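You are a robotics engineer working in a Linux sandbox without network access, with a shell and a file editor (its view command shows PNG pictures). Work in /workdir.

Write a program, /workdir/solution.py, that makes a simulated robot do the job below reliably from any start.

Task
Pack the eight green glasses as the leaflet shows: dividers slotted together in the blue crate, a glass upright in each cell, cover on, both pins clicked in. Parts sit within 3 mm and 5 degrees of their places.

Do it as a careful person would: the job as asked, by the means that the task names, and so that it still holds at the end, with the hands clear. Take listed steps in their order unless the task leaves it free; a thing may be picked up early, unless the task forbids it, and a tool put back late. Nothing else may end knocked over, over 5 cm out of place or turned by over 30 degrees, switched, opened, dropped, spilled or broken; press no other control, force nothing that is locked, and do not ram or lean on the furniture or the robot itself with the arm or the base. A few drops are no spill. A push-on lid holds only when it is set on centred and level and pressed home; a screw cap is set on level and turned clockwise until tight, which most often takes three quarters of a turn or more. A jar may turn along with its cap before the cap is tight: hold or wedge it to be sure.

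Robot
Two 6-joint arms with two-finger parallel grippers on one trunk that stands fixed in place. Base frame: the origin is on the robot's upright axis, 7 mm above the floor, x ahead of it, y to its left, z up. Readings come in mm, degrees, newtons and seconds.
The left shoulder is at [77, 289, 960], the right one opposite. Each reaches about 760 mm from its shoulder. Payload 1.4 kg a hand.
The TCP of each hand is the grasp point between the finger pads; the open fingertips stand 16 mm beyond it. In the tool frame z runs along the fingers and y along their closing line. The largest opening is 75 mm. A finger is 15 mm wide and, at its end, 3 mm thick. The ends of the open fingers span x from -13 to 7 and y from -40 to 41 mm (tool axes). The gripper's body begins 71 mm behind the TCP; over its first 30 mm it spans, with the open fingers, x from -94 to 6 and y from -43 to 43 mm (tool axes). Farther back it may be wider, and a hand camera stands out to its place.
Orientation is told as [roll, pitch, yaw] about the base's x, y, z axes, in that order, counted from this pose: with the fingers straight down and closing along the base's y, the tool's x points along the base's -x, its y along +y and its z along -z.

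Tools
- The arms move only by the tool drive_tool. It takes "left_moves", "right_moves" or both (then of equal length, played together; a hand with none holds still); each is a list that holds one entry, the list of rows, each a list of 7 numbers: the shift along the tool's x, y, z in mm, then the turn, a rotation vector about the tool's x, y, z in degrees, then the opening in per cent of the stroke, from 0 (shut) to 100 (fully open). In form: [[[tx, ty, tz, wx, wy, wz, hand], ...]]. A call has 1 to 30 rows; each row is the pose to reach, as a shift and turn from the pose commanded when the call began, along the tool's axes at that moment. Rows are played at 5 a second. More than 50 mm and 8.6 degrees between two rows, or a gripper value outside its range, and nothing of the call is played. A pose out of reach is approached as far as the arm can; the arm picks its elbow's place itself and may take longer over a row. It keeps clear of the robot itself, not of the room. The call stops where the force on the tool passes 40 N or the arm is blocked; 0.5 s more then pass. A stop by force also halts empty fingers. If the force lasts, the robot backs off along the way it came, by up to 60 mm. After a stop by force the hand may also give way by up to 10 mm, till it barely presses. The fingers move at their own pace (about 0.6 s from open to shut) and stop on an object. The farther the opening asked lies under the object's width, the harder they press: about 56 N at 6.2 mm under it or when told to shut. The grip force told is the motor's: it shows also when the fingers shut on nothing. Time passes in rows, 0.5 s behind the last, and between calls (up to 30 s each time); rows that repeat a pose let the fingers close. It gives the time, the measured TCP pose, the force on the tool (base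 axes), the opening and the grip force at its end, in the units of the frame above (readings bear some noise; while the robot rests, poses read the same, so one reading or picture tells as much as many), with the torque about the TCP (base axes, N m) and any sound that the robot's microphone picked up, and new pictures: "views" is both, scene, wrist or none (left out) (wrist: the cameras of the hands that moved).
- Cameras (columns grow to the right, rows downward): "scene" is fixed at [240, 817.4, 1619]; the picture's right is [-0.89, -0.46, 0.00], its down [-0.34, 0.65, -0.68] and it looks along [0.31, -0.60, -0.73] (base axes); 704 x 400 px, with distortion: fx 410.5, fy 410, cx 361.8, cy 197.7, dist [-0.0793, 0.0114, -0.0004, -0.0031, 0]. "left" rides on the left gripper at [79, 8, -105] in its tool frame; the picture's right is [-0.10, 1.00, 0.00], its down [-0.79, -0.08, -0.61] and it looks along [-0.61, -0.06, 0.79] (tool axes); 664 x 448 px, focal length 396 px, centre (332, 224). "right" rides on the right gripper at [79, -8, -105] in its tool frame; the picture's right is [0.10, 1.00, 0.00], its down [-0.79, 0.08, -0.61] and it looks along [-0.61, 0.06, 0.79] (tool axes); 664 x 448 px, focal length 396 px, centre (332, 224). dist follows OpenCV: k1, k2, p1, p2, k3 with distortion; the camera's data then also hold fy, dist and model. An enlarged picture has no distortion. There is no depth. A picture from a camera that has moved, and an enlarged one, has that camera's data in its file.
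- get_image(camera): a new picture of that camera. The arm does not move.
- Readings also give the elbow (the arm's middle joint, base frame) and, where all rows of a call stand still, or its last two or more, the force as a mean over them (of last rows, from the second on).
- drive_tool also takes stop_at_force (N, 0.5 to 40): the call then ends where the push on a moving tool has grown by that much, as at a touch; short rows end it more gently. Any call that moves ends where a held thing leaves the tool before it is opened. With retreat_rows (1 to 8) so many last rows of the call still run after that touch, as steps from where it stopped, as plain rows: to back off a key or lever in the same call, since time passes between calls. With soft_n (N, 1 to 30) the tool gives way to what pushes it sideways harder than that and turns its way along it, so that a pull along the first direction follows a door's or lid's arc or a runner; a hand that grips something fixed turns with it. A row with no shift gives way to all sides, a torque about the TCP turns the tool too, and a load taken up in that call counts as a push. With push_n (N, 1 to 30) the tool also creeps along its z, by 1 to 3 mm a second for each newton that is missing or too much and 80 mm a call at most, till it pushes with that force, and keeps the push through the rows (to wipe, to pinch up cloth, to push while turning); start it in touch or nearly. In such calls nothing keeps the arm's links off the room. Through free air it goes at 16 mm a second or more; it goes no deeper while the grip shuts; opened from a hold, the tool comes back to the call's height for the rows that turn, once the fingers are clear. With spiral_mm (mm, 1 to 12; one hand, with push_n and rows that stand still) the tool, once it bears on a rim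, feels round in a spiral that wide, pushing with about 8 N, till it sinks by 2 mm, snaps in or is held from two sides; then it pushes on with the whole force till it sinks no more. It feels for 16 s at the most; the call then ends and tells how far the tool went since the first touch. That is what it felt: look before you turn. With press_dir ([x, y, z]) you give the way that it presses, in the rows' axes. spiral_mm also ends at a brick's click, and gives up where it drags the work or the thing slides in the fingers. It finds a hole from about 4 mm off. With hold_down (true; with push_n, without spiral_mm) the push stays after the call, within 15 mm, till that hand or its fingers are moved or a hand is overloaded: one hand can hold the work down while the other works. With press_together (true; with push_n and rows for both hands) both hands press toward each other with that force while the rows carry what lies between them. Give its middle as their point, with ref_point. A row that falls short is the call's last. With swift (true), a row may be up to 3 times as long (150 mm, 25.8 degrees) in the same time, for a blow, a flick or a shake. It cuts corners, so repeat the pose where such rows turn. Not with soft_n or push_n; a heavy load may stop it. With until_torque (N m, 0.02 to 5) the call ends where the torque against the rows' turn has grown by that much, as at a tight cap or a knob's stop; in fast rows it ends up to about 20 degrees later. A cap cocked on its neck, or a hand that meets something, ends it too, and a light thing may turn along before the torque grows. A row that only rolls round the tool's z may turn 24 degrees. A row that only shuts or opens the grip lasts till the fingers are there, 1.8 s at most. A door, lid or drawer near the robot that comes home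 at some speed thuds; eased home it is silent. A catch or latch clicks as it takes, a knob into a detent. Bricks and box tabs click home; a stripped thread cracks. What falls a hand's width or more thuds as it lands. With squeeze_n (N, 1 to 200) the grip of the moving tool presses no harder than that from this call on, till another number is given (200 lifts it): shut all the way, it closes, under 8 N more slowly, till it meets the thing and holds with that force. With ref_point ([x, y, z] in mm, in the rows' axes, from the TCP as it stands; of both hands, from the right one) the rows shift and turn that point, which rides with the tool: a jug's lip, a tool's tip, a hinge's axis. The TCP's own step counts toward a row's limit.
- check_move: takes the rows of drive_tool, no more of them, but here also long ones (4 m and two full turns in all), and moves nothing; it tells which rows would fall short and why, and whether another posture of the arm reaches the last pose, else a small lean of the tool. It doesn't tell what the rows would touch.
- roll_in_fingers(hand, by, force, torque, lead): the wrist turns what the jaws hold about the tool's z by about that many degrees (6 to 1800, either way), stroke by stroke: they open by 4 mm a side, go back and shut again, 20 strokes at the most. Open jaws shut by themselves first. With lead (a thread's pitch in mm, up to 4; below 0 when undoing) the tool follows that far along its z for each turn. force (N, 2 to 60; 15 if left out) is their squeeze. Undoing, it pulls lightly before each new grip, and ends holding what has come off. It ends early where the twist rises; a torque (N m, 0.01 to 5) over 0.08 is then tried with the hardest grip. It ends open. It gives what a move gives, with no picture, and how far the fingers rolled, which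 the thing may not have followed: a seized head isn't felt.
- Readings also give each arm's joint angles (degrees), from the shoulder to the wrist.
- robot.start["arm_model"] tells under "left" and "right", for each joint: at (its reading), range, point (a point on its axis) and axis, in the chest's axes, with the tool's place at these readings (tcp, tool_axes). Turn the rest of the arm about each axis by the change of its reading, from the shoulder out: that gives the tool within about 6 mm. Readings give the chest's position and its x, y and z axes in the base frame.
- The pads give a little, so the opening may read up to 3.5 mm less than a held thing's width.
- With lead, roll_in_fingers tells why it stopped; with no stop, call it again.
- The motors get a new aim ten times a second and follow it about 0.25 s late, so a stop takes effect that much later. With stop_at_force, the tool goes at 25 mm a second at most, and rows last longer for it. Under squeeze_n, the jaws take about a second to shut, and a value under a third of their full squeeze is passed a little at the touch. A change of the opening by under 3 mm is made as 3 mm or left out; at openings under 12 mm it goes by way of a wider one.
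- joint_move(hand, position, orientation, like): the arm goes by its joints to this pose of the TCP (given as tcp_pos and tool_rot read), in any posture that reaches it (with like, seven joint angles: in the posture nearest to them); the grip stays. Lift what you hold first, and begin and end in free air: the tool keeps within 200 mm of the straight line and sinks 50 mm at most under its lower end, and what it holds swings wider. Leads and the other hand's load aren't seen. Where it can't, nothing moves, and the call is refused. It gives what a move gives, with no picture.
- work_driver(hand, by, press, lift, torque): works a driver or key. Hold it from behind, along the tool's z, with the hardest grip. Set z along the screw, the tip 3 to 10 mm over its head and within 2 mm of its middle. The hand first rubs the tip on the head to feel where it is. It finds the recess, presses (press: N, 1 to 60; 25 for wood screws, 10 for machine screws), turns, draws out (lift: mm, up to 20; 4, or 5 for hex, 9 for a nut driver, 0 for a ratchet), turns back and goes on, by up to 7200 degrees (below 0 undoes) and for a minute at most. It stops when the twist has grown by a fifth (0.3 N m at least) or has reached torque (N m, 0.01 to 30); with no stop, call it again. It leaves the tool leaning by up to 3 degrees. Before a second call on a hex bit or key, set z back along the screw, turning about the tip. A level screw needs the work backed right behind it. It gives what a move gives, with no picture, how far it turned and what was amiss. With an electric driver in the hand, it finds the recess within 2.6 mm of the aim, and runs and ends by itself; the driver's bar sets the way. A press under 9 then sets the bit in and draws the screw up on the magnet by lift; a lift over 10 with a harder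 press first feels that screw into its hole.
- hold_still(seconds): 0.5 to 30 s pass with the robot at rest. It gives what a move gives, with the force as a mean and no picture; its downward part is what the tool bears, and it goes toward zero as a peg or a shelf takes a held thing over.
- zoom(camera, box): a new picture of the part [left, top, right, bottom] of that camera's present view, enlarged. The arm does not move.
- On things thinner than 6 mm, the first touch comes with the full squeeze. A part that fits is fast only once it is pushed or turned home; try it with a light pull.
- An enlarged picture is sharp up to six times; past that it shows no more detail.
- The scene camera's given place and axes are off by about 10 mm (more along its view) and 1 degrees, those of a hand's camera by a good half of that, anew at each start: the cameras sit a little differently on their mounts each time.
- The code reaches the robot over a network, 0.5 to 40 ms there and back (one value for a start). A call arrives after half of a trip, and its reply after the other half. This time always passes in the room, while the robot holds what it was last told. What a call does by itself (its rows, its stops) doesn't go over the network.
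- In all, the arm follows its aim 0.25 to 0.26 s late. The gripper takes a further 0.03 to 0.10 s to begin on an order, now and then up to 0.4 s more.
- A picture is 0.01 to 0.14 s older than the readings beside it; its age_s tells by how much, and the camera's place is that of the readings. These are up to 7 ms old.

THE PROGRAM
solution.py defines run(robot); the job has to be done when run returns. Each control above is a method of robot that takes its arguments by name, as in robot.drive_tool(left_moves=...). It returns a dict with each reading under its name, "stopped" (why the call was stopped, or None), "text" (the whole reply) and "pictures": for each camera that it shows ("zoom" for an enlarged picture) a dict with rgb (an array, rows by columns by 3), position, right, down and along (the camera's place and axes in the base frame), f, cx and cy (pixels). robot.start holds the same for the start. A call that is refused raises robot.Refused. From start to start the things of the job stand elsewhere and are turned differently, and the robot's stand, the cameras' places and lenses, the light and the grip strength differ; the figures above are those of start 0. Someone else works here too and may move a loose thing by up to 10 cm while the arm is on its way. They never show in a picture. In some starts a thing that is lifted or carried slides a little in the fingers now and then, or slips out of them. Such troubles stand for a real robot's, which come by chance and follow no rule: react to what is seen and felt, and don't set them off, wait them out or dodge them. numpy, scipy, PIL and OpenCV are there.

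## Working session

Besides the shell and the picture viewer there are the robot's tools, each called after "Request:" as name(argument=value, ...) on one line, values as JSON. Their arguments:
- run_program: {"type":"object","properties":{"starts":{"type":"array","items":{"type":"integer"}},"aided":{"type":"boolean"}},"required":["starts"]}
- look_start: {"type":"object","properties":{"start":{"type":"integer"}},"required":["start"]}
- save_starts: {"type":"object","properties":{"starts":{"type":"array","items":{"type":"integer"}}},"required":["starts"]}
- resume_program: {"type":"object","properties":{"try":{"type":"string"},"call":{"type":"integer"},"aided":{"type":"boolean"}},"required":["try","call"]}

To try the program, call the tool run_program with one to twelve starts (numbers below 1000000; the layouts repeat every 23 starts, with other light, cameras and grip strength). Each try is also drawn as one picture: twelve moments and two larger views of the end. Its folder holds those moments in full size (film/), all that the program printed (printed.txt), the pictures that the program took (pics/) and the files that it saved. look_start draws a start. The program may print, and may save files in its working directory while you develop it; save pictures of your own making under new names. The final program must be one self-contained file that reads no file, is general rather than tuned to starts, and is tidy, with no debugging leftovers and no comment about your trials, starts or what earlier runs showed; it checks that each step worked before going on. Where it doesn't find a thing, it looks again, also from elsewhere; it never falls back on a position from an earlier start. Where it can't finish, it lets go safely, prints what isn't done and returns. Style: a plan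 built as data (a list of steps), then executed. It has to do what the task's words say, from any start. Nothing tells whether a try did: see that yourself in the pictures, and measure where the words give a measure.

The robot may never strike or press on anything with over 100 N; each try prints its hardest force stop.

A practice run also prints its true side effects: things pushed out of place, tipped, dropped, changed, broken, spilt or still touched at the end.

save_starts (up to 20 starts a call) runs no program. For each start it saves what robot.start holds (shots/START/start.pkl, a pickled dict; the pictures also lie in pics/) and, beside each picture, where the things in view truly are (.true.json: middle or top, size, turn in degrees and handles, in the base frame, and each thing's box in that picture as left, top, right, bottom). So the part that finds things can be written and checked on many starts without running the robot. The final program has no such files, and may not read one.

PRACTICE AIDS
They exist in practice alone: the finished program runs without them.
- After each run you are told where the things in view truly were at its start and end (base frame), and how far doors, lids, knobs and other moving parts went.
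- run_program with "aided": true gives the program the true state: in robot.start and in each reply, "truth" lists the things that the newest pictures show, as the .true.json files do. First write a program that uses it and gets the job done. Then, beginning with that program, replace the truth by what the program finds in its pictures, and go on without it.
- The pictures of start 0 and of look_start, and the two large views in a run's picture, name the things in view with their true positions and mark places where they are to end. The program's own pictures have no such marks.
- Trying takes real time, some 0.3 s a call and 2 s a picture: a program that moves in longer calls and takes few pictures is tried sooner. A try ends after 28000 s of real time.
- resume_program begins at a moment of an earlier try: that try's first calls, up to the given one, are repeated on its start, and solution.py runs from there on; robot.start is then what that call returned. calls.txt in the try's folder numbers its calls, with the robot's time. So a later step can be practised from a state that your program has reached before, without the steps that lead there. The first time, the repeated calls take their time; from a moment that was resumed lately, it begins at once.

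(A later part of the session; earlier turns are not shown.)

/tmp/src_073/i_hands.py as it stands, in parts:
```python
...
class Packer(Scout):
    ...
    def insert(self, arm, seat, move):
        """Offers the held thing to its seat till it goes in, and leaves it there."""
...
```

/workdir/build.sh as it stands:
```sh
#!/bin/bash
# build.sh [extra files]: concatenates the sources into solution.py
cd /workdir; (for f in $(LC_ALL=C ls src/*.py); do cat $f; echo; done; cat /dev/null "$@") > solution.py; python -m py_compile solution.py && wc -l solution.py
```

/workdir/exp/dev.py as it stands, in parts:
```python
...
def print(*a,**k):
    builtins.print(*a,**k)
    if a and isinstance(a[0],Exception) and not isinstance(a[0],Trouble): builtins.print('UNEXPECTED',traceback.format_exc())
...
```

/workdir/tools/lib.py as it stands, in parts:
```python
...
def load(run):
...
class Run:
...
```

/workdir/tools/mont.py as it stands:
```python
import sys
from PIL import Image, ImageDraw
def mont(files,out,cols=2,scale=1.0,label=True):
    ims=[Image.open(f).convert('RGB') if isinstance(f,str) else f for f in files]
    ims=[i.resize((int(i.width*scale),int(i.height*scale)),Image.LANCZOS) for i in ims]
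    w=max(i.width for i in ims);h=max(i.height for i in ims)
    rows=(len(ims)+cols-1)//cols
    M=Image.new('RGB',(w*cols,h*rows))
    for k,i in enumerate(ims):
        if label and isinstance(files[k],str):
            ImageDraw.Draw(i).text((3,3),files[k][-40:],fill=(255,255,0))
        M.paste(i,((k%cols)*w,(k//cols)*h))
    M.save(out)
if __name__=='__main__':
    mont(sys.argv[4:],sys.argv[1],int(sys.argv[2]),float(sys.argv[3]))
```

```bash
cd /workdir && cat src/g_choose.py && cat src/j_run.py && cat src/b_things.py
```

```text
# ---------------------------------------------------------------- choosing hands and grips
# Each way to hold a thing somewhere has a cost, in an array by arm, twin and grip.

NEVER, STOPOVER, CRATE_MOVE = 100.0, 5.0, 8.0
Move = namedtuple('Move', 'cost arm twin grip goal_twin')
WAYS = [spin(z=way) for way in range(0, 360, 30)]
RESTS = {  # how a thing can be set down for a while, each with its cost; a glass set down at a slant rights itself
    GLASS: [(0, np.eye(4))] + [(2, shift(z=5.6) @ way @ spin(y=15)) for way in WAYS]
    + [(9, shift(z=23.2) @ way @ spin(y=88) @ shift(z=-33)) for way in WAYS[::2]],
    PIN: [(0, shift(z=10.1) @ way @ spin(y=87) @ shift(z=-29)) for way in WAYS],
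}


def crowding(gap):
    return np.where(gap > 0.3, 6 * np.exp(-np.maximum(gap, 0) / 2.5), NEVER)


class Chooser:
    def __init__(self, bench, arms):
        self.bench, self.arms = bench, arms

    def strains(self, kind, frame, wary=0):
        """The costs of reach, of lean and of coming near what stays where it is; `wary` is that of bare reach."""
        tools = frame @ kind.holds
        costs = np.full((len(self.arms),) + tools.shape[:2], NEVER)
        rolls = (tilt(frame) > 45) & (abs(kind.grips[:, 2, 1]) < 0.5)
        askew = np.where(rolls, 0.12 if kind is PIN else 0.3, 0.45) if kind.round else 0.8
        upright = np.argwhere((tools[..., 2, 2] < -0.35) & (abs(tools[..., 2, 1]) < askew))
        tools = tools[tuple(upright.T)]
        for cost, arm in zip(costs, self.arms):
            joints, room = arm.reach(np.array([tools, shift(z=kind.lift) @ tools]))
            room = np.minimum(room, 160 - joints[..., 2]).min(0)
            good = room > 1
            if good.any():
                cost[tuple(upright[good].T)] = (
                    5 / (room[good] + 2) + wary * (room[good] < 3) + 4 * (1 + tools[good, 2, 2]) + 8 * tools[good, 2, 1] ** 2
                    + 0.3 * (joints[0, good, 5] / 120) ** 2 + 0.5 * (joints[0, good, 4] / 45) ** 2
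                    + crowding(self.bench.headroom(balls_at(tools[good], HAND_BODY))))
        return costs + kind.qualms

    @staticmethod
    def crowded(kind, frame, blocks, asked=True):
        """The costs of the open hand coming near these blocks, by twin and grip."""
        costs = np.zeros(kind.holds.shape[:2])
        asked = np.nonzero(np.broadcast_to(asked, costs.shape))
        if len(asked[0]):
            hands = balls_at(frame @ kind.holds[asked], gripper_balls(kind.widths[asked[1]] + SPARE))
            costs[asked] = crowding(gaps(blocks, hands))
        return costs

    def costs(self, kind, frame, blocks):
        costs = self.strains(kind, frame)
        for cost, arm, free in zip(costs, self.arms, costs < NEVER):
            if free.any():
                cost[free] += crowding(gaps(blocks, wrist_balls(arm.hand, frame @ kind.holds[free])) - 10)
        return costs + self.crowded(kind, frame, blocks, costs.min(0) < NEVER)

    def taking(self, thing, gone=()):
        """The costs of taking a thing from where it rests, when these others have gone."""
        return self.costs(thing.kind, thing.frame, self.bench.blocks([thing, *gone])) + thing.qualms

    def leaving(self, thing, goal):
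        return self.costs(thing.kind, goal, self.bench.blocks([thing]))

    def move(self, taking, leaving):
        both = taking.min(1) + leaving.min(1)
        arm, grip = np.unravel_index(both.argmin(), both.shape)
        return Move(both.min(), arm, taking[arm, :, grip].argmin(), grip, leaving[arm, :, grip].argmin())

    def push(self, pin):
        """The arm that best presses on a pin's head, and its tool's pose there in the pin's frame."""
        costs = self.costs(PIN_HEAD, pin.frame, self.bench.blocks([pin]))
        arm, twin, grip = np.unravel_index(costs.argmin(), costs.shape)
        if costs.min() >= NEVER:
            raise Trouble('no hand can press on the pin')
        return arm, PIN_HEAD.holds[twin, grip]

    @staticmethod
    def pairing(things, takings, leavings):
        """Which thing best goes to which seat: rows of cost, thing and seat."""
        kind, leavings, costs = things[0].kind, np.min(leavings, 2), []
        for thing, taking in zip(things, np.min(takings, 2)):
            possible = (kind is not PIN and tilt(thing.frame) < 45) | (kind.grips[:, 2, 2] > -0.66)  # after a stopover
            indirect = taking.min() + leavings[..., possible].min((1, 2)) + (STOPOVER if kind.round else NEVER)
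            costs.append(np.minimum((taking + leavings).min((1, 2)), indirect))
        rows, seats = linear_sum_assignment(np.power(costs, 1.5))
        return [(costs[row][seat], row, seat) for row, seat in zip(rows, seats)]

    def next_of(self, kind):
        """The thing of this kind to be packed next, and its seat."""
        bench = self.bench
        strays = sorted(bench.strays(kind), key=lambda thing: -thing.middle[2])
        seats = [seat for seat in bench.vacant(kind)
                 if not any(other.contains(apply(bench.crate.frame @ seat, kind.middle)) for other in strays[1:])]
        leavings = [self.strains(kind, bench.crate.frame @ seat) for seat in seats]
        if not (strays or bench.loose(kind)):
            raise Trouble(f'no {kind.name} is to be seen')
        for things in (strays[:1] or bench.loose(kind), bench.of(kind)):  # if need be, a packed one moves over
            takings = [self.strains(kind, thing.frame) for thing in things]
            cost, which, where = min((cost + self.taking(things[which]).min(), which, where)
                                     for cost, which, where in sorted(self.pairing(things, takings, leavings))[:4])
            if cost < NEVER or kind is not SHORT:
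                break
        return things[which], seats[where]

    def likely_hand(self, thing, goal):
        move = self.move(3 * self.strains(thing.kind, thing.frame), self.strains(thing.kind, goal))
        return HANDS[move.arm] if move.cost < 3 * NEVER else nearest_hand(thing.middle)

    def stopovers(self, thing):
        """Frames at which a glass or pin can be set down, on the bare table or on a board."""
        bench = self.bench
        spots = np.reshape([*bench.spots, *COARSE.level(bench.table)[bench.bare > 30]], (-1, 3))
        room = np.r_[np.full(len(bench.spots), 45), bench.bare[bench.bare > 30]]
        if len(spots):
            room = np.minimum(room, gaps(bench.blocks([thing]) + bench.scenery, as_balls(spots + UP * 10)[:, None]) - 10)
        while (room > 30).any():
            spot, narrow = spots[room.argmax()], 60 / (room.max() - 15)
            yield from ((narrow + qualm, pose(spot) @ rest) for qualm, rest in RESTS[thing.kind])
            room[np.linalg.norm(spots - spot, axis=1) < 40] = 0

    def route(self, thing, goal):
        """The next move of a thing, and the frame it leads to: the goal or a stopover."""
        taking, leaving = self.taking(thing), self.leaving(thing, goal)
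        direct = self.move(taking, leaving)
        routes = [(direct.cost, direct, goal)]
        if thing.kind.round and direct.cost > taking.min() + leaving.min() + STOPOVER:
            def via(costs):
                turning = (costs.min((1, 2)) + leaving.min((1, 2))).min() + 3 * STOPOVER  # with one more stopover
                return self.move(taking, costs).cost + min(self.move(costs, leaving).cost, turning) + 1

            frames = sorted(self.stopovers(thing), key=lambda pair: pair[0] + via(self.strains(thing.kind, pair[1])))
            for narrow, frame in frames[:80]:
                costs = self.leaving(thing, frame)
                routes.append((narrow + via(costs), self.move(taking, costs), frame))
        cost, move, frame = min(routes, key=lambda route: route[0])
        if cost >= NEVER:
            raise Trouble(f'no hand can take the {thing.kind.name} to its place')
        return move, frame

    def crate_places(self):
        """Frames near the crate at which it has room on the bare table, in mixed order, each with its margin."""
        bench = self.bench
        spots = COARSE.level(bench.table)[::4, ::4][bench.bare[::4, ::4] > CRATE_WIDTH + 5]
        spots = spots[np.linalg.norm(spots - bench.crate.frame[:3, 3], axis=1) < 260]
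        foot, blocks = lattice(*box(CRATE_BODY, CRATE_WIDTH, 0, 0), 20), bench.blocks([bench.crate]) + bench.scenery
        for k in np.random.default_rng(0).permutation(60 * len(spots)):
            frame = pose(spots[k // 60]) @ spin(z=6 * k % 360)
            margin = COARSE.at(bench.bare, apply(frame, foot)).min() - 7
            if margin > 0:
                margin = min(margin, gaps(blocks, as_balls(apply(frame, CRATE.hull))[None])[0] - 14)
            if margin > 0:
                yield frame, margin

    def crate_move(self):
        """A move that brings the crate to where the rest of the packing is much easier, or None."""
        bench, crate = self.bench, self.bench.crate
        work, inside, gone = [], blocks_of(CRATE, np.eye(4)), [crate]
        for kind, seats in SEATS.items():
            gone += bench.of(kind)
            takings = [self.taking(thing, gone) for thing in bench.loose(kind)]
            if takings:
                work.append((kind, takings, [(seat, self.crowded(kind, seat, inside)) for seat in bench.vacant(kind)]))
            inside += [part for seat in seats for part in blocks_of(kind, seat)]

        def effort(frame, limit):
            """The next divider has to go in here; for the rest the crate can be moved again, till it holds glasses."""
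            dividers, rest, total = [], 0.0, 0.0
            for kind, takings, seats in sorted(work, key=lambda part: part[0] is GLASS):
                leavings = [self.strains(kind, frame @ seat, 9) + crowded for seat, crowded in seats]
                pairs = self.pairing(bench.loose(kind), takings, leavings)
                costs = sorted(cost - takings[thing].min() for cost, thing, _ in pairs)
                dividers, rest = (dividers + costs, rest) if kind in (LONG, SHORT) else (dividers, rest + sum(costs))
                total = dividers[0] + np.minimum(dividers[1:], 50).sum() + min(rest, 48) if dividers else rest
                if total > limit:
                    break
            return total

        least, best = effort(crate.frame, np.inf) - CRATE_MOVE, None
        if least < 24:
            return None
        taking = self.taking(crate)
        for frame, margin in itertools.islice(self.crate_places(), 700):
            if (taking + self.strains(CRATE, frame)).min() < NEVER:
                cost = np.linalg.norm(frame[:3, 3] - crate.frame[:3, 3]) / 60 + 12 / (margin + 3)
                cost += effort(frame, least - cost)
                costs = cost + taking + (self.leaving(crate, frame) if cost < least else 0)
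                if costs.min() < least:
                    arm, twin, grip = np.unravel_index(costs.argmin(), costs.shape)
                    least, best = costs.min(), (Move(costs.min(), arm, twin, grip, twin), frame)
        return best


# ---------------------------------------------------------------- the plan
# Each step is repeated until it tells that it is done.

PLAN = [
    ('calibrate the arms', Packer.get_ready),
    ('find the parts', Packer.survey),
    ('slot the long divider into the crate', Packer.fill, LONG),
    ('slot the short dividers onto it', Packer.fill, SHORT),
    ('stand a glass in each cell', Packer.fill, GLASS),
    ('put the cover on', Packer.fill, COVER),
    ('click both pins in', Packer.fill, PIN),
    ('take the hands away', Packer.clear_hands),
]


def perform(packer, action, *arguments):
    """Tells whether the step got done."""
    mishaps = 0
    for _ in range(36):
        try:
            if mishaps:
                packer.recover()
            if action(packer, *arguments):
                return True
            mishaps = 0
        except Exception as trouble:  # whatever it is, the hand is freed and the step is tried again
            print(trouble)
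            mishaps += 1
            if mishaps == 6:
                break
    return False


def run(robot):
    packer = Packer(robot)
    for number, (_, *step) in enumerate(PLAN):
        if not perform(packer, *step):
            undone = PLAN[number:-1] if perform(packer, Packer.clear_hands) else PLAN[number:]
            print('Not done:', '; '.join(name for name, *_ in undone) or 'nothing')
            return

# ---------------------------------------------------------------- kinds of things

SPARE = 7.0  # how much wider than the thing the fingers open where room is short


def grips(places, leans):
    """Tool poses on a thing: at these (x, z) places, closing along its y and leaning camera-down about that line."""
    return np.array([shift(x, 0, z) @ spin(y=-lean) @ pose(axes=FINGERS_DOWN) for x, z in places for lean in leans])


def bite(tools, depth):
    """The same grips, drawn back till the fingertips reach `depth` under each place."""
    lowest = (tools[:, 2, :3] @ FINGER_BACK.T).min(1)
    return np.array([tool @ shift(z=(depth + low) / -tool[2, 2]) for tool, low in zip(tools, lowest)])


def ring(levels, count=8):
    return np.concatenate([circle(UP * z, radius, 1, ANY, count).points for z, radius in levels])


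def lattice(low, high, step=34.0):
    return np.array(list(itertools.product(*(np.linspace(a, b, 1 + math.ceil((b - a) / step))
                                             for a, b in zip(low, high)))))


@dataclass(eq=False)
class Kind:
    """What a sort of thing looks like, how much room it takes and how it is handled."""
    name: str
    count: int
    shape: object
    bulk: list
    colour: str
    grips: object = ()
    widths: object = 0.0  # between the fingers, for each grip
    qualms: object = 0.0  # how much worse than the best each grip is
    weight: float = 0.0
    entry: float = 0.0  # how far over its seat it meets the seat's rim
    lift: float = 0.0  # how far it goes straight up and down
    aside: float = 0.0  # how far from its plane a camera has to be to see it well
    play: tuple = (2.5, 2.5, 1, 0.7, 0.7, 0.7)  # how it can be shifted and turned in its seat
    perches: tuple = ()  # how it can be stuck over its seat
    leeway: float = 2.3  # how far it may be seen off its seat before it is put in anew
    shares: tuple = (0.45, 0.85)  # of its edges that must show in the hand for it to be seen, and to be seen well
    round: bool = False
    seated: object = None  # what shows of it in its seat, where that is not all of it
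    opaque: object = None  # the corners of what can't be seen through, where that is not all of it

    def __post_init__(self):
        self.hull = np.concatenate([ring([(low[2], high[0]), (high[2], high[0])], 12) if self.round
                                    else lattice(low, high) for low, high in self.bulk])
        self.opaque = self.hull if self.opaque is None else self.opaque
        self.seated = self.seated or self.shape
        self.middle = (self.hull.min(0) + self.hull.max(0)) / 2
        self.twins = np.array([spin(z=angle) for angle in range(0, 360, 10 if self.round else 180)])
        self.holds = self.twins[:, None] @ np.reshape(self.grips, (-1, 4, 4))
        self.widths, self.qualms = (np.broadcast_to(values, len(self.grips)) for values in (self.widths, self.qualms))

    def centred(self, frame):
        """What shows of a thing that is turned like this frame, as a shape about its middle."""
        return placed(GLASS_PATCH if self is GLASS and tilt(frame) > 35 else self.shape, pose(-self.middle))


def divider(name, count, half, slots, slots_up, offsets):
    places = [(x, DIVIDER_HEIGHT - 8) for x in offsets]
    deep, shallow = (bite(grips(places, range(-30, 41, 5)), depth) for depth in (14, 8))
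    tools = np.r_[deep, shallow]
    qualms = 0.2 * (tools[:, 0, 3] / 30) ** 2 + np.repeat([0, 0.7], len(deep))
    return Kind(name, count, divider_shape(half, slots, slots_up), [box(half, 1.5, 0, DIVIDER_HEIGHT)], 'yellow', tools,
                widths=3, qualms=qualms, weight=half / 300, entry=CRATE_TOP - FLOOR, lift=66, aside=64,
                play=(0.3, 0.6, 3, 0.1, 2, 0.4), perches=[shift(z=height) for height in (5, 12, 20, 28)],
                seated=divider_top(half))


def round_grips(depth, *groups):
    """Grips, widths and qualms from groups of them; the fingertips reach `depth` beyond the thing's axis."""
    rows = ((tool @ shift(1.3, 0, depth - 16), *rest) for tools, *rest in groups for tool in tools)
    return map(np.array, zip(*rows))


def endwise(length, off_axis):
    return [shift(z=length / 2) @ spin(x=way) @ shift(z=-off_axis) for way in (90, -90)], length


ACROSS = (75, 90, 105, -75, -90, -105)
GLASS_GRIPS = round_grips(
    12.5, (grips([(0, GLASS_HEIGHT - 8)], range(-55, 81, 5)), 48.5, 0),
    # for a glass that has fallen over:
    (grips([(0, 20)], ACROSS), 46, 2), (grips([(0, 46)], ACROSS), 48, 2),
    (grips([(0, 12)], (130, 139, 150, -130)), 45.4, 2), (*endwise(GLASS_HEIGHT, 16), 3),
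    (grips([(-5, 3)], (138,)), 45, 8), (grips([(5, 63)], (-38,)), 48.5, 8))
PIN_GRIPS = round_grips(
    6.5, (grips([(0, 29)], (15, 30, 40, 46, 50, 55, 60, 125, -125, *ACROSS)), 21, 0),
    (grips([(0, 39)], (-56, -62, -68)), 21, 0), (grips([(0, 39)], (-45, -50)), 21, 0.5),
    (grips([(0, 29)], (0, -15)), 21, 0.8),  # the head hides the tip from the camera
    # for a pin that lies hemmed in or stands on its head:
    (grips([(0, 19), (0, 39)], ACROSS), 20.5, 1.5), (*endwise(PIN_LENGTH, 0), 2),
    (grips([(0, 7)], (*ACROSS[3:], 125, 135, -135, -145)), 7.9, 2))
PIN_TOUCHES = np.concatenate([  # the shut fingers' lowest corner bears on the middle of the head
    grips([(0, PIN_LENGTH)], [lean]) @ shift(-np.clip(lean / 2, -5, 5), 0, -16) for lean in range(-35, 56, 5)])

LONG = divider('long divider', 1, LONG_HALF, (PITCH, 0, -PITCH), True, (-38, -28, 26, 36))
SHORT = divider('short divider', 3, SHORT_HALF, (0,), False, (-36, -28, -20))
GLASS = Kind('glass', 8, glass_shape, [box(GLASS_RADIUS, GLASS_RADIUS, 0, GLASS_HEIGHT)], 'green', *GLASS_GRIPS,
             weight=1.6, entry=CRATE_TOP - FLOOR, lift=85, play=(4, 4, 0.2, 0.2, 0.2, 0.01), round=True,
             leeway=1.9, shares=(0.6, 0.6), seated=lambda eye: GLASS_RIM)
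COVER = Kind('cover', 1, cover_shape(),
             [box(COVER_LENGTH, COVER_WIDTH, 0, COVER_HEIGHT), box(CRATE_LENGTH, TAB_WIDTH, 0, TAB),
              box(HANDLE_LENGTH, 7, COVER_HEIGHT, HANDLE_TOP)], 'blue',
             bite(grips([(0, HANDLE_TOP - 10)], range(-30, 46, 5)), 9),
             widths=14, weight=2.0, entry=CRATE_TOP - LEDGE, lift=55, play=(3, 3, 3, 2, 2, 1),
             perches=[shift(z=10)] + [shift(z=5) @ spin(2 * x, y) for x, y, _ in ring([(0, 2.1)], 4)],
             opaque=corners(*box(HANDLE_LENGTH, 7, COVER_HEIGHT, HANDLE_TOP)))
PIN = Kind('pin', 2, Turned(PIN_PROFILE, RED), [box(10.5, 10.5, PIN_SHAFT, PIN_LENGTH), box(4, 4, 0, PIN_SHAFT)],
           'red', *PIN_GRIPS, weight=0.1, entry=PIN_SHAFT, lift=62, play=(1, 1, 4, 3, 3, 0.01),
           perches=[shift(z=5), shift(z=10)] + [shift(z=9) @ pose(axes=turn(lean)) for lean in ring([(0, 13)])],
           round=True, seated=Turned(PIN_PROFILE[3:], RED))
PIN_HEAD = Kind('pin', 0, PIN.shape, PIN.bulk, 'red', PIN_TOUCHES, widths=-SPARE, lift=30, round=True)
CRATE = Kind('crate', 1, EMPTY_CRATE, [box(CRATE_BODY, CRATE_WIDTH, 0, FLOOR), *EMPTY_CRATE.blocks], 'blue',
             shift(y=(INNER_WIDTH + CRATE_WIDTH) / 2) @ bite(grips([(-40, 38), (24, 38)], range(-20, 41, 10)), 24),
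             widths=10.5, weight=4.4, lift=25)
HOLDER = Kind('pin holder', 1, holder_shape(), [box(*HOLDER_SIZE[:2], 0, HOLDER_SIZE[2])], 'white')
SEATS = {  # where the parts go, in the crate's frame
    LONG: [shift(z=FLOOR)],
    SHORT: [shift(k * PITCH, 0, FLOOR) @ spin(z=90) for k in (-1, 0, 1)],
    GLASS: [shift(x, y, FLOOR) for x in (-96, -32, 32, 96) for y in (-30, 30)],
    COVER: [shift(z=LEDGE)],
    PIN: [shift(x, 0, LEDGE + TAB - PIN_SHAFT) for x in (-HOLE, HOLE)],
}


class Thing:
    def __init__(self, kind, frame):
        if kind.round:
            frame = frame @ spin(z=math.degrees(math.atan2(frame[2, 1], frame[2, 0])))  # its y is level
        self.kind, self.frame = kind, frame
        self.seat = None  # its pose in the crate's frame, once it is there
        self.leeway = kind.leeway
        self.clicked = False
        self.looks = 0  # each close look at it is from another side
        self.qualms = 0.0  # about the ways of taking it that have failed

    @property
    def middle(self):
        return apply(self.frame, self.kind.middle)

    @property
    def hull(self):
        return apply(self.frame, self.kind.hull)

    def best_side(self, place):
        """The direction from which it is best seen by an arm that stands at this place."""
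        return UP + self.frame[:3, 1] * np.sign(self.frame[:3, 1] @ (place - self.middle)) * self.kind.aside / 120

    def shun(self, hold):
        alike = np.linalg.norm((self.kind.holds - hold) * [1, 1, 1, 0.04], axis=(2, 3)) < 0.7
        self.qualms = self.qualms + 1.5 * alike

    def is_at(self, other):
        return self.kind is other.kind and np.linalg.norm(self.middle - other.middle) < 18

    def is_in(self, seat):
        return self.seat is not None and np.allclose(self.seat[:3, 3], seat[:3, 3])

    def contains(self, point):
        size = np.maximum(self.kind.hull.max(0) - self.kind.middle, 14) * 1.1
        return (abs(apply(inverse(self.frame), point) - self.kind.middle) < size).all()
```

```bash
cd /workdir && awk '/^\[65[0-9] /,/^\[70[0-9] /' runs/073_start152/out.txt | cut -c1-220 | head -70; cat tools/t_jolt.py; cat tools/lib.py
```

```text
[650 858s p190]   fit see_held 0.87 75 [ 0.6  0.  -0.7 -0.2  0.2 -0.2]
[650 858s p190] see_held -> width 40.8 true-est [ 3.9 -2.1  1.6] yaw 25.8 tilt 87/86.6
[658 868s p191] ROUTE call 658 cpu 34
[658 868s p191] TAKE right pin [ 498.1 -346.4  740.5] tilt 88 lean 32 cost 4.0 grip 15
[660 873s p192]   fit see_thing 0.93 85 [ 0.8 -1.3 -4.6 -0.5  0.3  0. ]
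[664 877s p193]   fit see_thing 0.98 64 [ 0.5  0.6 -0.1  0.1 -0.2 -0. ]
[666 880s p193] take -> width 19.2 lag [ 0.1  0.3  0.1  0.  -0.2  0.1]
[668 882s p194]   fit see_held 0.87 20 [-1.4  0.1 -0.6  0.2  0.2  0.5]
[668 882s p194] see_held -> width 19.2 true-est [ 4.1 -0.2  0.2] yaw 15.6 tilt 87/87.5
[670 886s p195]   fit see_held 1.00 24 [-0.   0.   0.  -0.   0.2  0. ]
[670 886s p195] see_held -> width 19.2 true-est [ 0.9 -0.9  2. ] yaw -8.5 tilt 1/0.3
[670 886s p195]   fit see_crate 0.98 190 [-0.1  0.6  0.2  0.2 -0.1  0.2]
[674 891s p196]   fit see_held 0.78 18 [-0.1  0.   0.1  0.2  0.4  0.4]
[674 891s p196] see_held -> width 19.2 true-est [ 0.6 -0.6  2.5] yaw -9.0 tilt 1/0.9
[674 891s p196]   fit see_crate 0.73 77 [-0.8 -0.5  0.1  0.   0.  -0.1]
[677 892s p197]   fit see_held 1.00 24 [ 0.   0.   0.1  0.2 -0.   0.3]
[677 892s p197] see_held -> width 19.2 true-est [ 0.9 -0.6  2.1] yaw -9.2 tilt 1/0.5
[677 892s p197]   fit see_crate 0.73 78 [-0.2 -0.2  0.1  0.   0.1  0. ]
[680 898s p197] press -> 8 [499.8  35.1 802.9] [-2.1, -0.1, 7.2]
[681 900s p197] TEXT drive_tool None heard: snap
[681 900s p197] press -> 12 [499.5  34.6 797. ] [-0.8, -0.1, 11.3]
[681 900s p197] offer -> True (0, 0, 0) -6.0
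[686 908s p198]   fit see_crate 0.81 101 [-1.4  0.1 -0.4  0.1 -0.3 -0.3]
[686 908s p198]   fit seat_seen 1.00 53 [-0.1  0.   0.8 -0.  -1.   0. ]
[686 908s p198] insert -> TRUE [array([-0.1,  0.3,  0. ,  1. ])]
[686 908s p198] CARRY pin 1 call 686 cpu 35
[688 910s p199] ROUTE call 688 cpu 35
[688 910s p199] TAKE right pin [ 485.8 -137.8  745.7] tilt 88 lean 2 cost 0.5 grip 10
[690 916s p200]   fit see_thing 0.99 115 [ 1.1  0.6  1.5  0.1 -1.3 -0. ]
[694 920s p201]   fit see_thing 0.96 109 [ 0.9 -0.6 -0.2  0.  -0.4 -0. ]
[696 923s p201] take -> width 19.2 lag [ 0.1  0.4 -0.   0.1  0.  -0. ]
[698 925s p202]   fit see_held 1.00 56 [-0.3 -0.  -1.1  0.1 -0.5 -0.4]
[698 925s p202] see_held -> width 19.2 true-est [-0.6  0.3  0.2] yaw 24.4 tilt 87/89.2
[698 925s p202] SET_DOWN [374.5 -21.1 740.3]
[700 927s p203]   fit see_held 1.00 57 [ 0.1  0.  -0.2 -0.   0.1 -0. ]
"""glasses that move in the crate while other things are handled"""
from lib import *
for d in sorted(sum((glob.glob(f'runs/{a}*') for a in sys.argv[1:]),[])):
    try: D=pickle.load(open(d+'/dev.pkl','rb'))
    except Exception: continue
    P=D['pics']; k0=next((k for k,p in enumerate(P) if p['held']=='cover'),None)
    if k0 is None or not P[k0]['truth']: continue
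    known=[]; out=[]
    for k in range(k0-6,len(P)):
        mv=[]
        for t in P[k]['truth'] or []:
            if 'dessert' not in t['name']: continue
            c=np.array(t['centre'][:2]); j=[i for i,g in enumerate(known) if np.linalg.norm(g-c)<25]
            if not j: known.append(c); continue
            if np.linalg.norm(known[j[0]]-c)>1.5: mv.append(tuple(int(x) for x in c-known[j[0]]))
            known[j[0]]=c
        if mv: out.append((k,P[k]['n'],P[k-1]['held'],mv))
    print(d[5:],out) if out else print('.',end='')
import sys,pickle,json,glob,os,time
os.environ.setdefault('OMP_NUM_THREADS','1'); os.environ.setdefault('OPENBLAS_NUM_THREADS','1')
sys.path.insert(0,'/workdir/tools')
for _f in sorted(glob.glob(os.environ.get('SRC','/workdir/src')+'/*.py')): exec(compile(open(_f).read(),_f,'exec'))
from PIL import Image
from mont import mont
np.set_printoptions(precision=2,suppress=True,linewidth=200)
def load(run):
    log=pickle.load(open(run+'/log.pkl','rb')); out=[]; last={}
    F={c:sorted(glob.glob(f'{run}/pics/*_{c}.png'),key=lambda f:int(os.path.basename(f).split('_')[0])) for c in ('left','right','scene','zoom')}
    for i,(name,kw,r) in enumerate(log):
        if 'left_tcp_pos' in r or 'right_tcp_pos' in r: last={**last,**r}
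        for c,p in (r.get('pictures') or {}).items():
            f=F[c].pop(0) if F[c] else ''
            out.append(dict(i=i,cam=c,of=kw.get('camera',c),file=f,p=p,state=last,truth=r.get('truth')))
    return log,out
def rgb(d): return np.array(Image.open(d['file']).convert('RGB'))
def camT(p):
    U,_,V=np.linalg.svd(np.array([p['right'],p['down'],p['along']]).T); return pose(p['position'],U@V)
def draw(pic,items,z=1,box=None,clear=False,text=None):
    im=np.clip(as_float(pic),0,255).astype(np.uint8)
    if clear: im=np.where(pic.clear[...,None]>0,im,im//2+np.uint8([60,0,60]))
    l,t,r,b=box or (0,0,664,448)
    v=cv2.resize(im[t:b,l:r],None,fx=z,fy=z,interpolation=cv2.INTER_CUBIC)
    for k,(shape,T) in enumerate(items):
        e=shape(apply(inverse(T),pic.eye[:3,3])); X=apply(T,e.points)
        for u in pic.project(X):
            x,y=((u-[l,t]+.5)*z-.5).round().astype(int)
            if 0<=x<v.shape[1] and 0<=y<v.shape[0]: v[y:y+2,x:x+2]=(255,0,255) if e.cue[0]!=RED else (0,255,255)
    if text: cv2.putText(v,text,(4,14),0,.5,(255,255,0),1)
    return Image.fromarray(v)
def drawfit(pic,shape,T,size=(664,448),reach=2.5,text=None,pad=12):
    e=shape(apply(inverse(T),pic.eye[:3,3]));X=apply(T,e.points);vis=pic.sees(X);U=pic.project(X)[vis]
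    if not len(U): U=pic.project(X)
    lo=np.maximum(U.min(0)-pad,0);hi=np.minimum(U.max(0)+pad,[664,448]);z=min(np.array(size)/np.maximum(hi-lo,10))
    v=cv2.warpAffine(np.clip(as_float(pic),0,255).astype(np.uint8),np.array([[z,0,-lo[0]*z],[0,z,-lo[1]*z]]),size,flags=cv2.INTER_CUBIC)
    s=seek_edges(pic,shape,T,reach);good=set()
    if s: er,_=misfit(pic,T,*s[:3]);good={tuple(x) for x in s[0][abs(er)<.4*reach]}
    for u,x in zip(U,e.points[vis]):
        a,b=((u-lo)*z).round().astype(int);v[max(b-1,0):b+1,max(a-1,0):a+1]=(0,255,0) if tuple(x) in good else (255,0,255)
    if text: cv2.putText(v,text,(4,14),0,.45,(255,255,0),1)
    return Image.fromarray(v)
class Run:
    def __init__(s,run):
        s.run=run if '/' in run else sorted(glob.glob(f'runs/*_start{run}'))[-1]; s.D=pickle.load(open(s.run+'/dev.pkl','rb')); s.P=s.D['pics']
        F={c:sorted(glob.glob(f'{s.run}/pics/*_{c}.png'),key=lambda f:int(os.path.basename(f).split('_')[0])) for c in ('left','right','zoom')}
        for c in F:
            mine=[d for d in s.P if d['cam']==c]
            fs=F[c][len(F[c])-len(mine):] if len(F[c])>=len(mine) else F[c][(c!='zoom'):]
            for d,f in zip(mine,fs): d['file']=f
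    def pic(s,k):
        d=s.P[k]; p=Picture(dict(rgb=rgb(d),f=d['f'],cx=d['c'][0]+.5,cy=d['c'][1]+.5),d['eye'],d['gains']); p.clear=cv2.imdecode(d['clear'],0); p.d=d; p.k=k; return p
    def marks(s,n): return [(s.pic(k),T) for m,k,T in s.D['marks'] if m==n]
def plane(p,T,o,a,b,ra,rb,z,step=5):
    A,Bv=np.meshgrid(np.arange(*ra,1/z),np.arange(rb[1],rb[0],-1/z)); X=np.array(o)+A[...,None]*np.array(a)+Bv[...,None]*np.array(b)
    v=np.clip(sample(as_float(p),p.project(apply(T,X)),cv2.INTER_CUBIC),0,255).astype(np.uint8)
    for x in range(-(-int(ra[0])//step)*step,int(ra[1]),step):
        i=int(round((x-ra[0])*z))
        if x%(2*step)==0: cv2.putText(v,str(x),(i-10,10),0,.35,(0,255,255),1)
        for y in range(-(-int(rb[0])//step)*step,int(rb[1]),step):
            j=int(round((rb[1]-y)*z)); v[j:j+2,i:i+2]=(255,0,255)
            if y%(2*step)==0: cv2.putText(v,str(y),(0,j+4),0,.35,(0,255,255),1)
    return Image.fromarray(v)
def mapview(B,pics,extra=()):
    G=FINE; acc=np.zeros(G.xy.shape[:2]+(3,)); w=np.zeros(G.xy.shape[:2])
    for p in pics:
        for c in range(3): f,s=G.flatten(p,as_float(p)[...,c],B.table); acc[...,c]+=f
        w+=s
    im=np.ascontiguousarray(np.clip(acc/np.maximum(w,1e-3)[...,None],0,255).astype(np.uint8))
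    cs,_=cv2.findContours(cv2.resize((B.bare>0).astype(np.uint8),im.shape[1::-1]),cv2.RETR_LIST,cv2.CHAIN_APPROX_NONE); cv2.drawContours(im,cs,-1,(0,255,0),1)
    for col,bl in (((255,0,255),B.clutter),((255,255,0),B.blocks()),((255,0,0),extra)):
        for f,h,*_ in bl:
            P=(apply(f,corners(-h,h))[:,:2]-G.corner)/G.cell; cv2.polylines(im,[cv2.convexHull(P[:,::-1].round().astype(np.int32))],True,col,1)
    return Image.fromarray(im[::-1,::-1][40:,100:-130])
class Rb: pass
def state(R,n):
    r=Rb(); r.start=pickle.load(open('/workdir/shots/0/start.pkl','rb')); J=Packer(r); n=max(k for k in R.D['states'] if k<=n); S=pickle.loads(R.D['states'][n]); B=J.bench
    vars(B).update(S['bench']); B.clutter=[Block(*b) for b in B.clutter]; B.bare=R.D['bare']; B.things=[]
    if 'back' not in S['bench']: b=B.clutter.pop(0); B.back=b.frame@shift(-b.half[0],0,-b.half[2])
    for name,v in S['things']: t=Thing([k for k in (CRATE,*FINDERS) if k.name==name][0],v['frame']); vars(t).update(v); B.things.append(t)
    for h,(v,k) in S['arms'].items(): vars(J.arms[h]).update(v); J.arms[h].held=None if k is None else B.things[k]
    return J
def track(R,name):
    last=None
    for k,d in enumerate(R.P):
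        now=[(t['centre'],t['yaw'],t['tilt']) for t in d['truth'] or [] if name in t['name']]
        if now and (last is None or any(min(np.linalg.norm(np.subtract(a[0],b[0])) for b in last)>2.5 for a in now)): print('p%d c%d'%(k,d['n']),now); last=now
def gshape(th,patch=None):
    def f(eye):
        if eye[2] - GLASS_HEIGHT < th * math.hypot(eye[0], eye[1]):
            return (patch or GLASS_PATCH)(eye)
        through = GLASS_FLOOR.points + (eye - GLASS_FLOOR.points) * (GLASS_HEIGHT - 10.5) / max(eye[2] - 10.5, 1)
        outer = ((GLASS_FOOT.points - eye) * GLASS_FOOT.side).sum(1) > 0.06 * eye[2]
        return join([GLASS_RIM, keep(GLASS_FLOOR, np.hypot(through[:, 0], through[:, 1]) < 20),
                 keep(GLASS_FOOT, outer == (eye[2] > 0))] + limbs((4, 22), (58, 24.3), eye, ANY, 6))
    return f
FR=(1.5,0.6,1.5,1.8,2,1.8)
```

```bash
cd /workdir && cat > /tmp/a.py <<'E'
import sys; sys.path.insert(0,'/workdir/tools')
from lib import *
R=Run('runs/073_start152'); D=R.D
for i in range(676,686):
    name,kw,r=D['calls'][i]
    if name=='drive_tool':
        rows=kw['right_moves'][0]
        print(i+1,len(rows),np.array(rows[-1]),r['time_s'],r['right_tcp_pos'],r['right_tool_rot'],r['right_ft_force'],r['right_wrist_torque'],r['right_gripper_width'])
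for k in (195,196,197,198):
    print(k,[(t['name'][:9],t['centre'],t['yaw'],t['tilt']) for t in R.P[k]['truth'] if any(s in t['name'] for s in('dessert','blue','cover','pin','div'))])
E
python3 /tmp/a.py; cat exp/e143.py; cat exp/e_push.py; sed -n '675,690p' runs/073_start152/calls.txt | cut -c1-200; python3 tools/t_jolt.py 049 052 062 071 073
```

```text
678 5 [-14.34  -1.45  13.84   0.43   0.73   0.37   0.  ] 894.0 [496.7, 38.2, 805.4] [-0.9, 55.5, -72.3] [2.5, -1.0, 0.6] [-0.02, 0.03, 0.07] 19.2
679 7 [-18.56  -8.15   6.78   1.4   -4.35   2.06   0.  ] 895.9 [496.7, 36.9, 802.5] [-1.0, 55.0, -72.6] [4.0, 1.1, 2.1] [0.01, 0.03, 0.01] 19.2
680 7 [-26.1   -7.2   14.3    1.31  -3.98   1.83   0.  ] 897.8 [496.3, 36.3, 796.5] [-0.9, 53.8, -72.4] [-2.1, -0.1, 7.2] [0.16, -0.06, -0.05] 19.2
681 7 [-27.54  -7.56  17.37   1.43  -3.99   1.72   0.  ] 899.8 [495.5, 36.3, 790.6] [-1.5, 53.5, -72.8] [-0.8, -0.1, 11.3] [0.08, -0.08, 0.05] 19.2
682 12 [ 64.77  16.35 -46.24  -4.03  11.02  -5.69   0.  ] 902.7 [496.6, 37.6, 794.3] [-0.5, 54.6, -71.9] [3.8, 1.1, -0.6] [0.02, 0.01, -0.02] 19.2
683 2 [ 0.    0.    0.    0.    0.    0.   41.23] 903.8 [494.6, 36.4, 791.9] [-1.7, 54.1, -72.9] [-2.9, -1.2, 0.7] [0.04, 0.01, -0.02] 31.2
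684 6 [ 41.91  -1.84 -32.89   0.03   0.64   0.    41.23] 905.5 [493.7, 34.1, 838.4] [-3.0, 54.1, -73.9] [-0.3, 0.6, -2.1] [0.05, -0.01, 0.0] 31.2
685 7 [ 31.8   -9.58 -55.09  -2.48 -31.52   7.77 100.  ] 907.5 [493.7, 5.8, 897.9] [-4.6, 22.4, -80.7] [-7.9, -2.9, -2.9] [0.04, -0.04, 0.02] 75.2
195 [('blue glas', [424.0, 174.0, 754.0], 117.0, 0), ('long divi', [424.0, 175.0, 755.0], -63.0, 0), ('short div', [453.0, 118.0, 755.0], 27.0, 0), ('short div', [395.0, 231.0, 755.0], 27.0, 0), ('short div', [424.0, 174.0, 755.0], 27.0, 0), ('green des', [464.0, 160.0, 768.0], -43.0, 0), ('green des', [382.0, 189.0, 768.0], -22.0, 0), ('green des', [496.0, 104.0, 768.0], -30.0, 0), ('green des', [436.0, 217.0, 768.0], -53.0, 0), ('green des', [412.0, 133.0, 768.0], -30.0, 0), ('green des', [442.0, 76.0, 768.0], -18.0, 0), ('green des', [406.0, 273.0, 768.0], -50.0, 0), ('green des', [355.0, 247.0, 768.0], -131.0, 0), ('clear cra', [424.0, 175.0, 799.0], -63.0, 0), ('red locki', [464.0, 69.0, 881.0], -82.0, 1), ('red locki', [481.0, -140.0, 748.0], 156.0, 87)]
196 [('blue glas', [424.0, 174.0, 754.0], 117.0, 0), ('long divi', [424.0, 175.0, 755.0], -63.0, 0), ('short div', [453.0, 118.0, 755.0], 27.0, 0), ('short div', [395.0, 231.0, 755.0], 27.0, 0), ('short div', [424.0, 174.0, 755.0], 27.0, 0), ('green des', [464.0, 160.0, 768.0], -43.0, 0), ('green des', [382.0, 189.0, 768.0], -22.0, 0), ('green des', [496.0, 104.0, 768.0], -30.0, 0), ('green des', [436.0, 217.0, 768.0], -53.0, 0), ('green des', [412.0, 133.0, 768.0], -30.0, 0), ('green des', [442.0, 76.0, 768.0], -18.0, 0), ('green des', [406.0, 273.0, 768.0], -50.0, 0), ('green des', [355.0, 247.0, 768.0], -131.0, 0), ('clear cra', [424.0, 175.0, 799.0], -63.0, 0), ('red locki', [492.0, 39.0, 799.0], -82.0, 1), ('red locki', [481.0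, -140.0, 748.0], 156.0, 87)]
197 [('blue glas', [424.0, 174.0, 754.0], 117.0, 0), ('long divi', [424.0, 175.0, 755.0], -63.0, 0), ('short div', [453.0, 118.0, 755.0], 27.0, 0), ('short div', [395.0, 231.0, 755.0], 27.0, 0), ('short div', [424.0, 174.0, 755.0], 27.0, 0), ('green des', [464.0, 160.0, 768.0], -43.0, 0), ('green des', [382.0, 189.0, 768.0], -22.0, 0), ('green des', [496.0, 104.0, 768.0], -30.0, 0), ('green des', [436.0, 217.0, 768.0], -53.0, 0), ('green des', [412.0, 133.0, 768.0], -30.0, 0), ('green des', [442.0, 76.0, 768.0], -18.0, 0), ('green des', [406.0, 273.0, 768.0], -50.0, 0), ('green des', [355.0, 247.0, 768.0], -131.0, 0), ('clear cra', [424.0, 175.0, 799.0], -63.0, 0), ('red locki', [494.0, 39.0, 798.0], -82.0, 1), ('red locki', [481.0, -140.0, 748.0], 156.0, 87)]
198 [('blue glas', [425.0, 174.0, 754.0], 117.0, 0), ('long divi', [425.0, 174.0, 755.0], -63.0, 0), ('short div', [454.0, 116.0, 755.0], 27.0, 0), ('short div', [396.0, 230.0, 755.0], 27.0, 0), ('short div', [425.0, 173.0, 755.0], 27.0, 0), ('green des', [464.0, 161.0, 768.0], -44.0, 0), ('green des', [383.0, 185.0, 768.0], -26.0, 0), ('green des', [495.0, 104.0, 768.0], -30.0, 0), ('green des', [436.0, 218.0, 768.0], -53.0, 0), ('green des', [412.0, 132.0, 768.0], -32.0, 0), ('green des', [442.0, 77.0, 768.0], -18.0, 0), ('green des', [410.0, 270.0, 768.0], -48.0, 0), ('green des', [358.0, 243.0, 768.0], -133.0, 0), ('clear cra', [426.0, 173.0, 799.0], -63.0, 0), ('red locki', [494.0, 38.0, 776.0], -82.0, 1), ('red locki', [481.0, -140.0, 748.0], 156.0, 87)]
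RESUME=[('071_start143',507)]
del PLAN[2:5]
_see=Scout.see_crate; ONCE=[1]
def _veiled(self,arm,picture,slack,least=0.55):
    if arm.held and ONCE: ONCE.pop(); return False
    return _see(self,arm,picture,slack,least)
Scout.see_crate=_veiled
del PLAN[3]

RESUME=[('049_start103',682),('049_start106',746),('049_start107',763),('049_start108',741),('049_start110',740)]
def experiment(robot):
    J=Packer(robot)
    for t in J.bench.things: t.qualms=0.
    for _ in range(4):
        proud=[p for p in J.bench.packed if p.kind is PIN and not p.clicked]
        if not proud: break
        J.click_in(proud[0])
675 891.6 s drive_tool
676 892.3 s drive_tool
677 892.4 s get_image
678 894.0 s drive_tool
679 895.9 s drive_tool
680 897.8 s drive_tool
681 899.8 s drive_tool
682 902.7 s drive_tool
683 903.8 s drive_tool
684 905.5 s drive_tool
685 907.5 s drive_tool
686 907.5 s get_image
687 909.8 s drive_tool
688 909.8 s get_image
689 915.5 s drive_tool
690 915.5 s get_image
.........049_start111 [(190, 636, 'pin', [(2, 1), (2, 0)])]
...............062_start128 [(209, 707, 'pin', [(0, 4), (0, 3), (-1, 3)])]
.................071_start146 [(228, 796, 'pin', [(-2, 1), (-2, 0)])]
......073_start152 [(198, 686, 'pin', [(1, -4), (4, -3), (3, -4)])]
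...
```

```bash
cd /workdir && cat > exp/e152.py <<'E'

def experiment(robot):
    D=pickle.load(open('/workdir/runs/073_start152/dev.pkl','rb'))
    def show(tag):
        T=robot.get_image(camera='scene')['truth']
        print(tag,[tuple(int(x) for x in t['centre'])+(t['tilt'],) for t in T if 'dessert' in t['name']],[(t['centre'],t['yaw'],t['tilt'],t['foot_top_z']) for t in T if 'blue glass' in t['name'] or 'clear' in t['name'] or 'locking' in t['name'] and t['centre'][1]>0])
    show('start')
    for i in range(677,685):
        name,kw,_=D['calls'][i]
        r=getattr(robot,name)(**kw); show((i+1,r['right_tcp_pos'],r['right_ft_force']))
E
./build.sh exp/dev.py exp/e152.py
```

```text
2517 solution.py
```

Request:
resume_program(try="073_start152", call=677, aided=true)

```text
start 152: the program ran to its end; ended at 908 s after 17 calls; force stops 0; side effects: none; picture: runs/074_start152/film.png
truly, at the start (base frame, mm): blue glass crate middle [425.0, 174.0, 754.0], turned 117.0 degrees; long divider middle [403.0, 535.0, 759.0], turned 12.0 degrees; short divider middle [468.0, 592.0, 759.0], turned 12.0 degrees; short divider middle [321.0, 561.0, 759.0], turned 12.0 degrees; short divider middle [386.0, 617.0, 759.0], turned 12.0 degrees; green dessert glass middle [614.0, -34.0, 772.0], turned -77.0 degrees; green dessert glass middle [632.0, -112.0, 772.0], turned -77.0 degrees; green dessert glass middle [650.0, -190.0, 772.0], turned -77.0 degrees; green dessert glass middle [536.0, -53.0, 772.0], turned -77.0 degrees; green dessert glass middle [554.0, -131.0, 772.0], turned -77.0 degrees; green dessert glass middle [572.0, -208.0, 772.0], turned -77.0 degrees; green dessert glass middle [458.0, -71.0, 772.0], turned -77.0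 degrees; green dessert glass middle [386.0, -127.0, 769.0], turned -156.0 degrees; clear crate cover middle [423.0, 441.0, 771.0], turned 12.0 degrees; red locking pin middle [525.0, -246.0, 748.0], turned -71.0 degrees; red locking pin middle [481.0, -140.0, 748.0], turned 155.0 degrees
truly, at the end (base frame, mm): blue glass crate middle [425.0, 175.0, 754.0], turned 117.0 degrees; long divider middle [424.0, 175.0, 755.0], turned -63.0 degrees; short divider middle [395.0, 231.0, 755.0], turned 27.0 degrees; short divider middle [424.0, 174.0, 755.0], turned 27.0 degrees; green dessert glass middle [464.0, 160.0, 768.0], turned -43.0 degrees; green dessert glass middle [382.0, 189.0, 768.0], turned -22.0 degrees; green dessert glass middle [496.0, 104.0, 768.0], turned -30.0 degrees; green dessert glass middle [436.0, 217.0, 768.0], turned -53.0 degrees; green dessert glass middle [412.0, 133.0, 768.0], turned -30.0 degrees; green dessert glass middle [442.0, 76.0, 768.0], turned -18.0 degrees; green dessert glass middle [406.0, 273.0, 768.0], turned -50.0 degrees; green dessert glass middle [355.0, 247.0, 768.0], turned -131.0 degrees; clear crate cover middle [424.0, 175.0, 799.0], turned -63.0 degrees; red locking pin middle [494.0, 39.0, 776.0], turned -82.0 degrees; red locking pin middle [481.0, -140.0, 748.0], turned 156.0 degrees; glass board middle [540.0, -134.0, 743.0], turned -77.0 degrees
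```

```bash
cd /workdir && cut -c1-520 runs/074_start152/out.txt
```

```text
start [(464, 160, 768, 0), (382, 189, 768, 0), (496, 104, 768, 0), (436, 217, 768, 0), (412, 133, 768, 0), (442, 76, 768, 0), (406, 273, 768, 0), (355, 247, 768, 0)] [([424.0, 174.0, 754.0], 117.0, 0, [731.0, 777.0]), ([424.0, 175.0, 799.0], -63.0, 0, [767.0, 832.0]), ([494.0, 39.0, 798.0], -82.0, 1, [777.0, 819.0])]
(678, [495.9, 37.0, 804.7], [-3.3, -0.5, 2.2]) [(464, 160, 768, 0), (382, 189, 768, 0), (496, 104, 768, 0), (436, 217, 768, 0), (412, 133, 768, 0), (442, 76, 768, 0), (406, 273, 768, 0), (355, 247, 768, 0)] [([425.0, 175.0, 754.0], 117.0, 0, [731.0, 777.0]), ([424.0, 175.0, 799.0], -63.0, 0, [767.0, 832.0]), ([493.0, 39.0, 787.0], -82.0, 3, [765.0, 809.0])]
(679, [495.6, 36.5, 802.2], [2.7, -0.5, 4.1]) [(464, 160, 768, 0), (382, 189, 768, 0), (496, 104, 768, 0), (436, 217, 768, 0), (412, 133, 768, 0), (442, 76, 768, 0), (406, 273, 768, 0), (355, 247, 768, 0)] [([425.0, 175.0, 754.0], 117.0, 0, [731.0, 777.0]), ([424.0, 175.0, 799.0], -63.0, 0, [767.0, 832.0]), ([493.0, 39.0, 786.0], -82.0, 3, [764.0, 807.0])]
(680, [495.4, 35.6, 796.1], [-0.7, -0.1, 7.1]) [(464, 160, 768, 0), (382, 189, 768, 0), (496, 104, 768, 0), (436, 217, 768, 0), (412, 133, 768, 0), (442, 76, 768, 0), (406, 273, 768, 0), (355, 247, 768, 0)] [([425.0, 175.0, 754.0], 117.0, 0, [731.0, 777.0]), ([424.0, 175.0, 799.0], -63.0, 0, [767.0, 832.0]), ([493.0, 39.0, 781.0], -82.0, 3, [759.0, 802.0])]
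[8 900s p-1] TEXT drive_tool None heard: snap
(681, [494.8, 36.0, 790.4], [-1.0, 0.3, 11.2]) [(464, 160, 768, 0), (382, 189, 768, 0), (496, 104, 768, 0), (436, 217, 768, 0), (412, 133, 768, 0), (442, 76, 768, 0), (406, 273, 768, 0), (355, 247, 768, 0)] [([425.0, 175.0, 754.0], 117.0, 0, [731.0, 777.0]), ([424.0, 175.0, 799.0], -63.0, 0, [767.0, 832.0]), ([493.0, 39.0, 776.0], -82.0, 3, [755.0, 798.0])]
(682, [495.5, 37.3, 794.1], [4.4, 0.6, 1.1]) [(464, 160, 768, 0), (382, 189, 768, 0), (496, 104, 768, 0), (436, 217, 768, 0), (412, 133, 768, 0), (442, 76, 768, 0), (406, 273, 768, 0), (355, 247, 768, 0)] [([425.0, 175.0, 754.0], 117.0, 0, [731.0, 777.0]), ([424.0, 175.0, 799.0], -63.0, 0, [767.0, 832.0]), ([494.0, 39.0, 776.0], -82.0, 3, [755.0, 798.0])]
(683, [495.9, 37.5, 794.0], [3.2, 0.2, -0.1]) [(464, 160, 768, 0), (382, 189, 768, 0), (496, 104, 768, 0), (436, 217, 768, 0), (412, 133, 768, 0), (442, 76, 768, 0), (406, 273, 768, 0), (355, 247, 768, 0)] [([425.0, 175.0, 754.0], 117.0, 0, [731.0, 777.0]), ([424.0, 175.0, 799.0], -63.0, 0, [767.0, 832.0]), ([494.0, 39.0, 776.0], -82.0, 1, [755.0, 797.0])]
(684, [493.5, 34.7, 839.1], [-0.1, 0.8, -1.5]) [(464, 160, 768, 0), (382, 189, 768, 0), (496, 104, 768, 0), (436, 217, 768, 0), (412, 133, 768, 0), (442, 76, 768, 0), (406, 273, 768, 0), (355, 247, 768, 0)] [([425.0, 175.0, 754.0], 117.0, 0, [731.0, 777.0]), ([424.0, 175.0, 799.0], -63.0, 0, [767.0, 832.0]), ([494.0, 39.0, 776.0], -82.0, 1, [755.0, 797.0])]
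(685, [494.3, 6.2, 898.2], [-1.2, -0.2, -0.6]) [(464, 160, 768, 0), (382, 189, 768, 0), (496, 104, 768, 0), (436, 217, 768, 0), (412, 133, 768, 0), (442, 76, 768, 0), (406, 273, 768, 0), (355, 247, 768, 0)] [([425.0, 175.0, 754.0], 117.0, 0, [731.0, 777.0]), ([424.0, 175.0, 799.0], -63.0, 0, [767.0, 832.0]), ([494.0, 39.0, 776.0], -82.0, 1, [755.0, 797.0])]
[17 908s p-1] cpu 0
```

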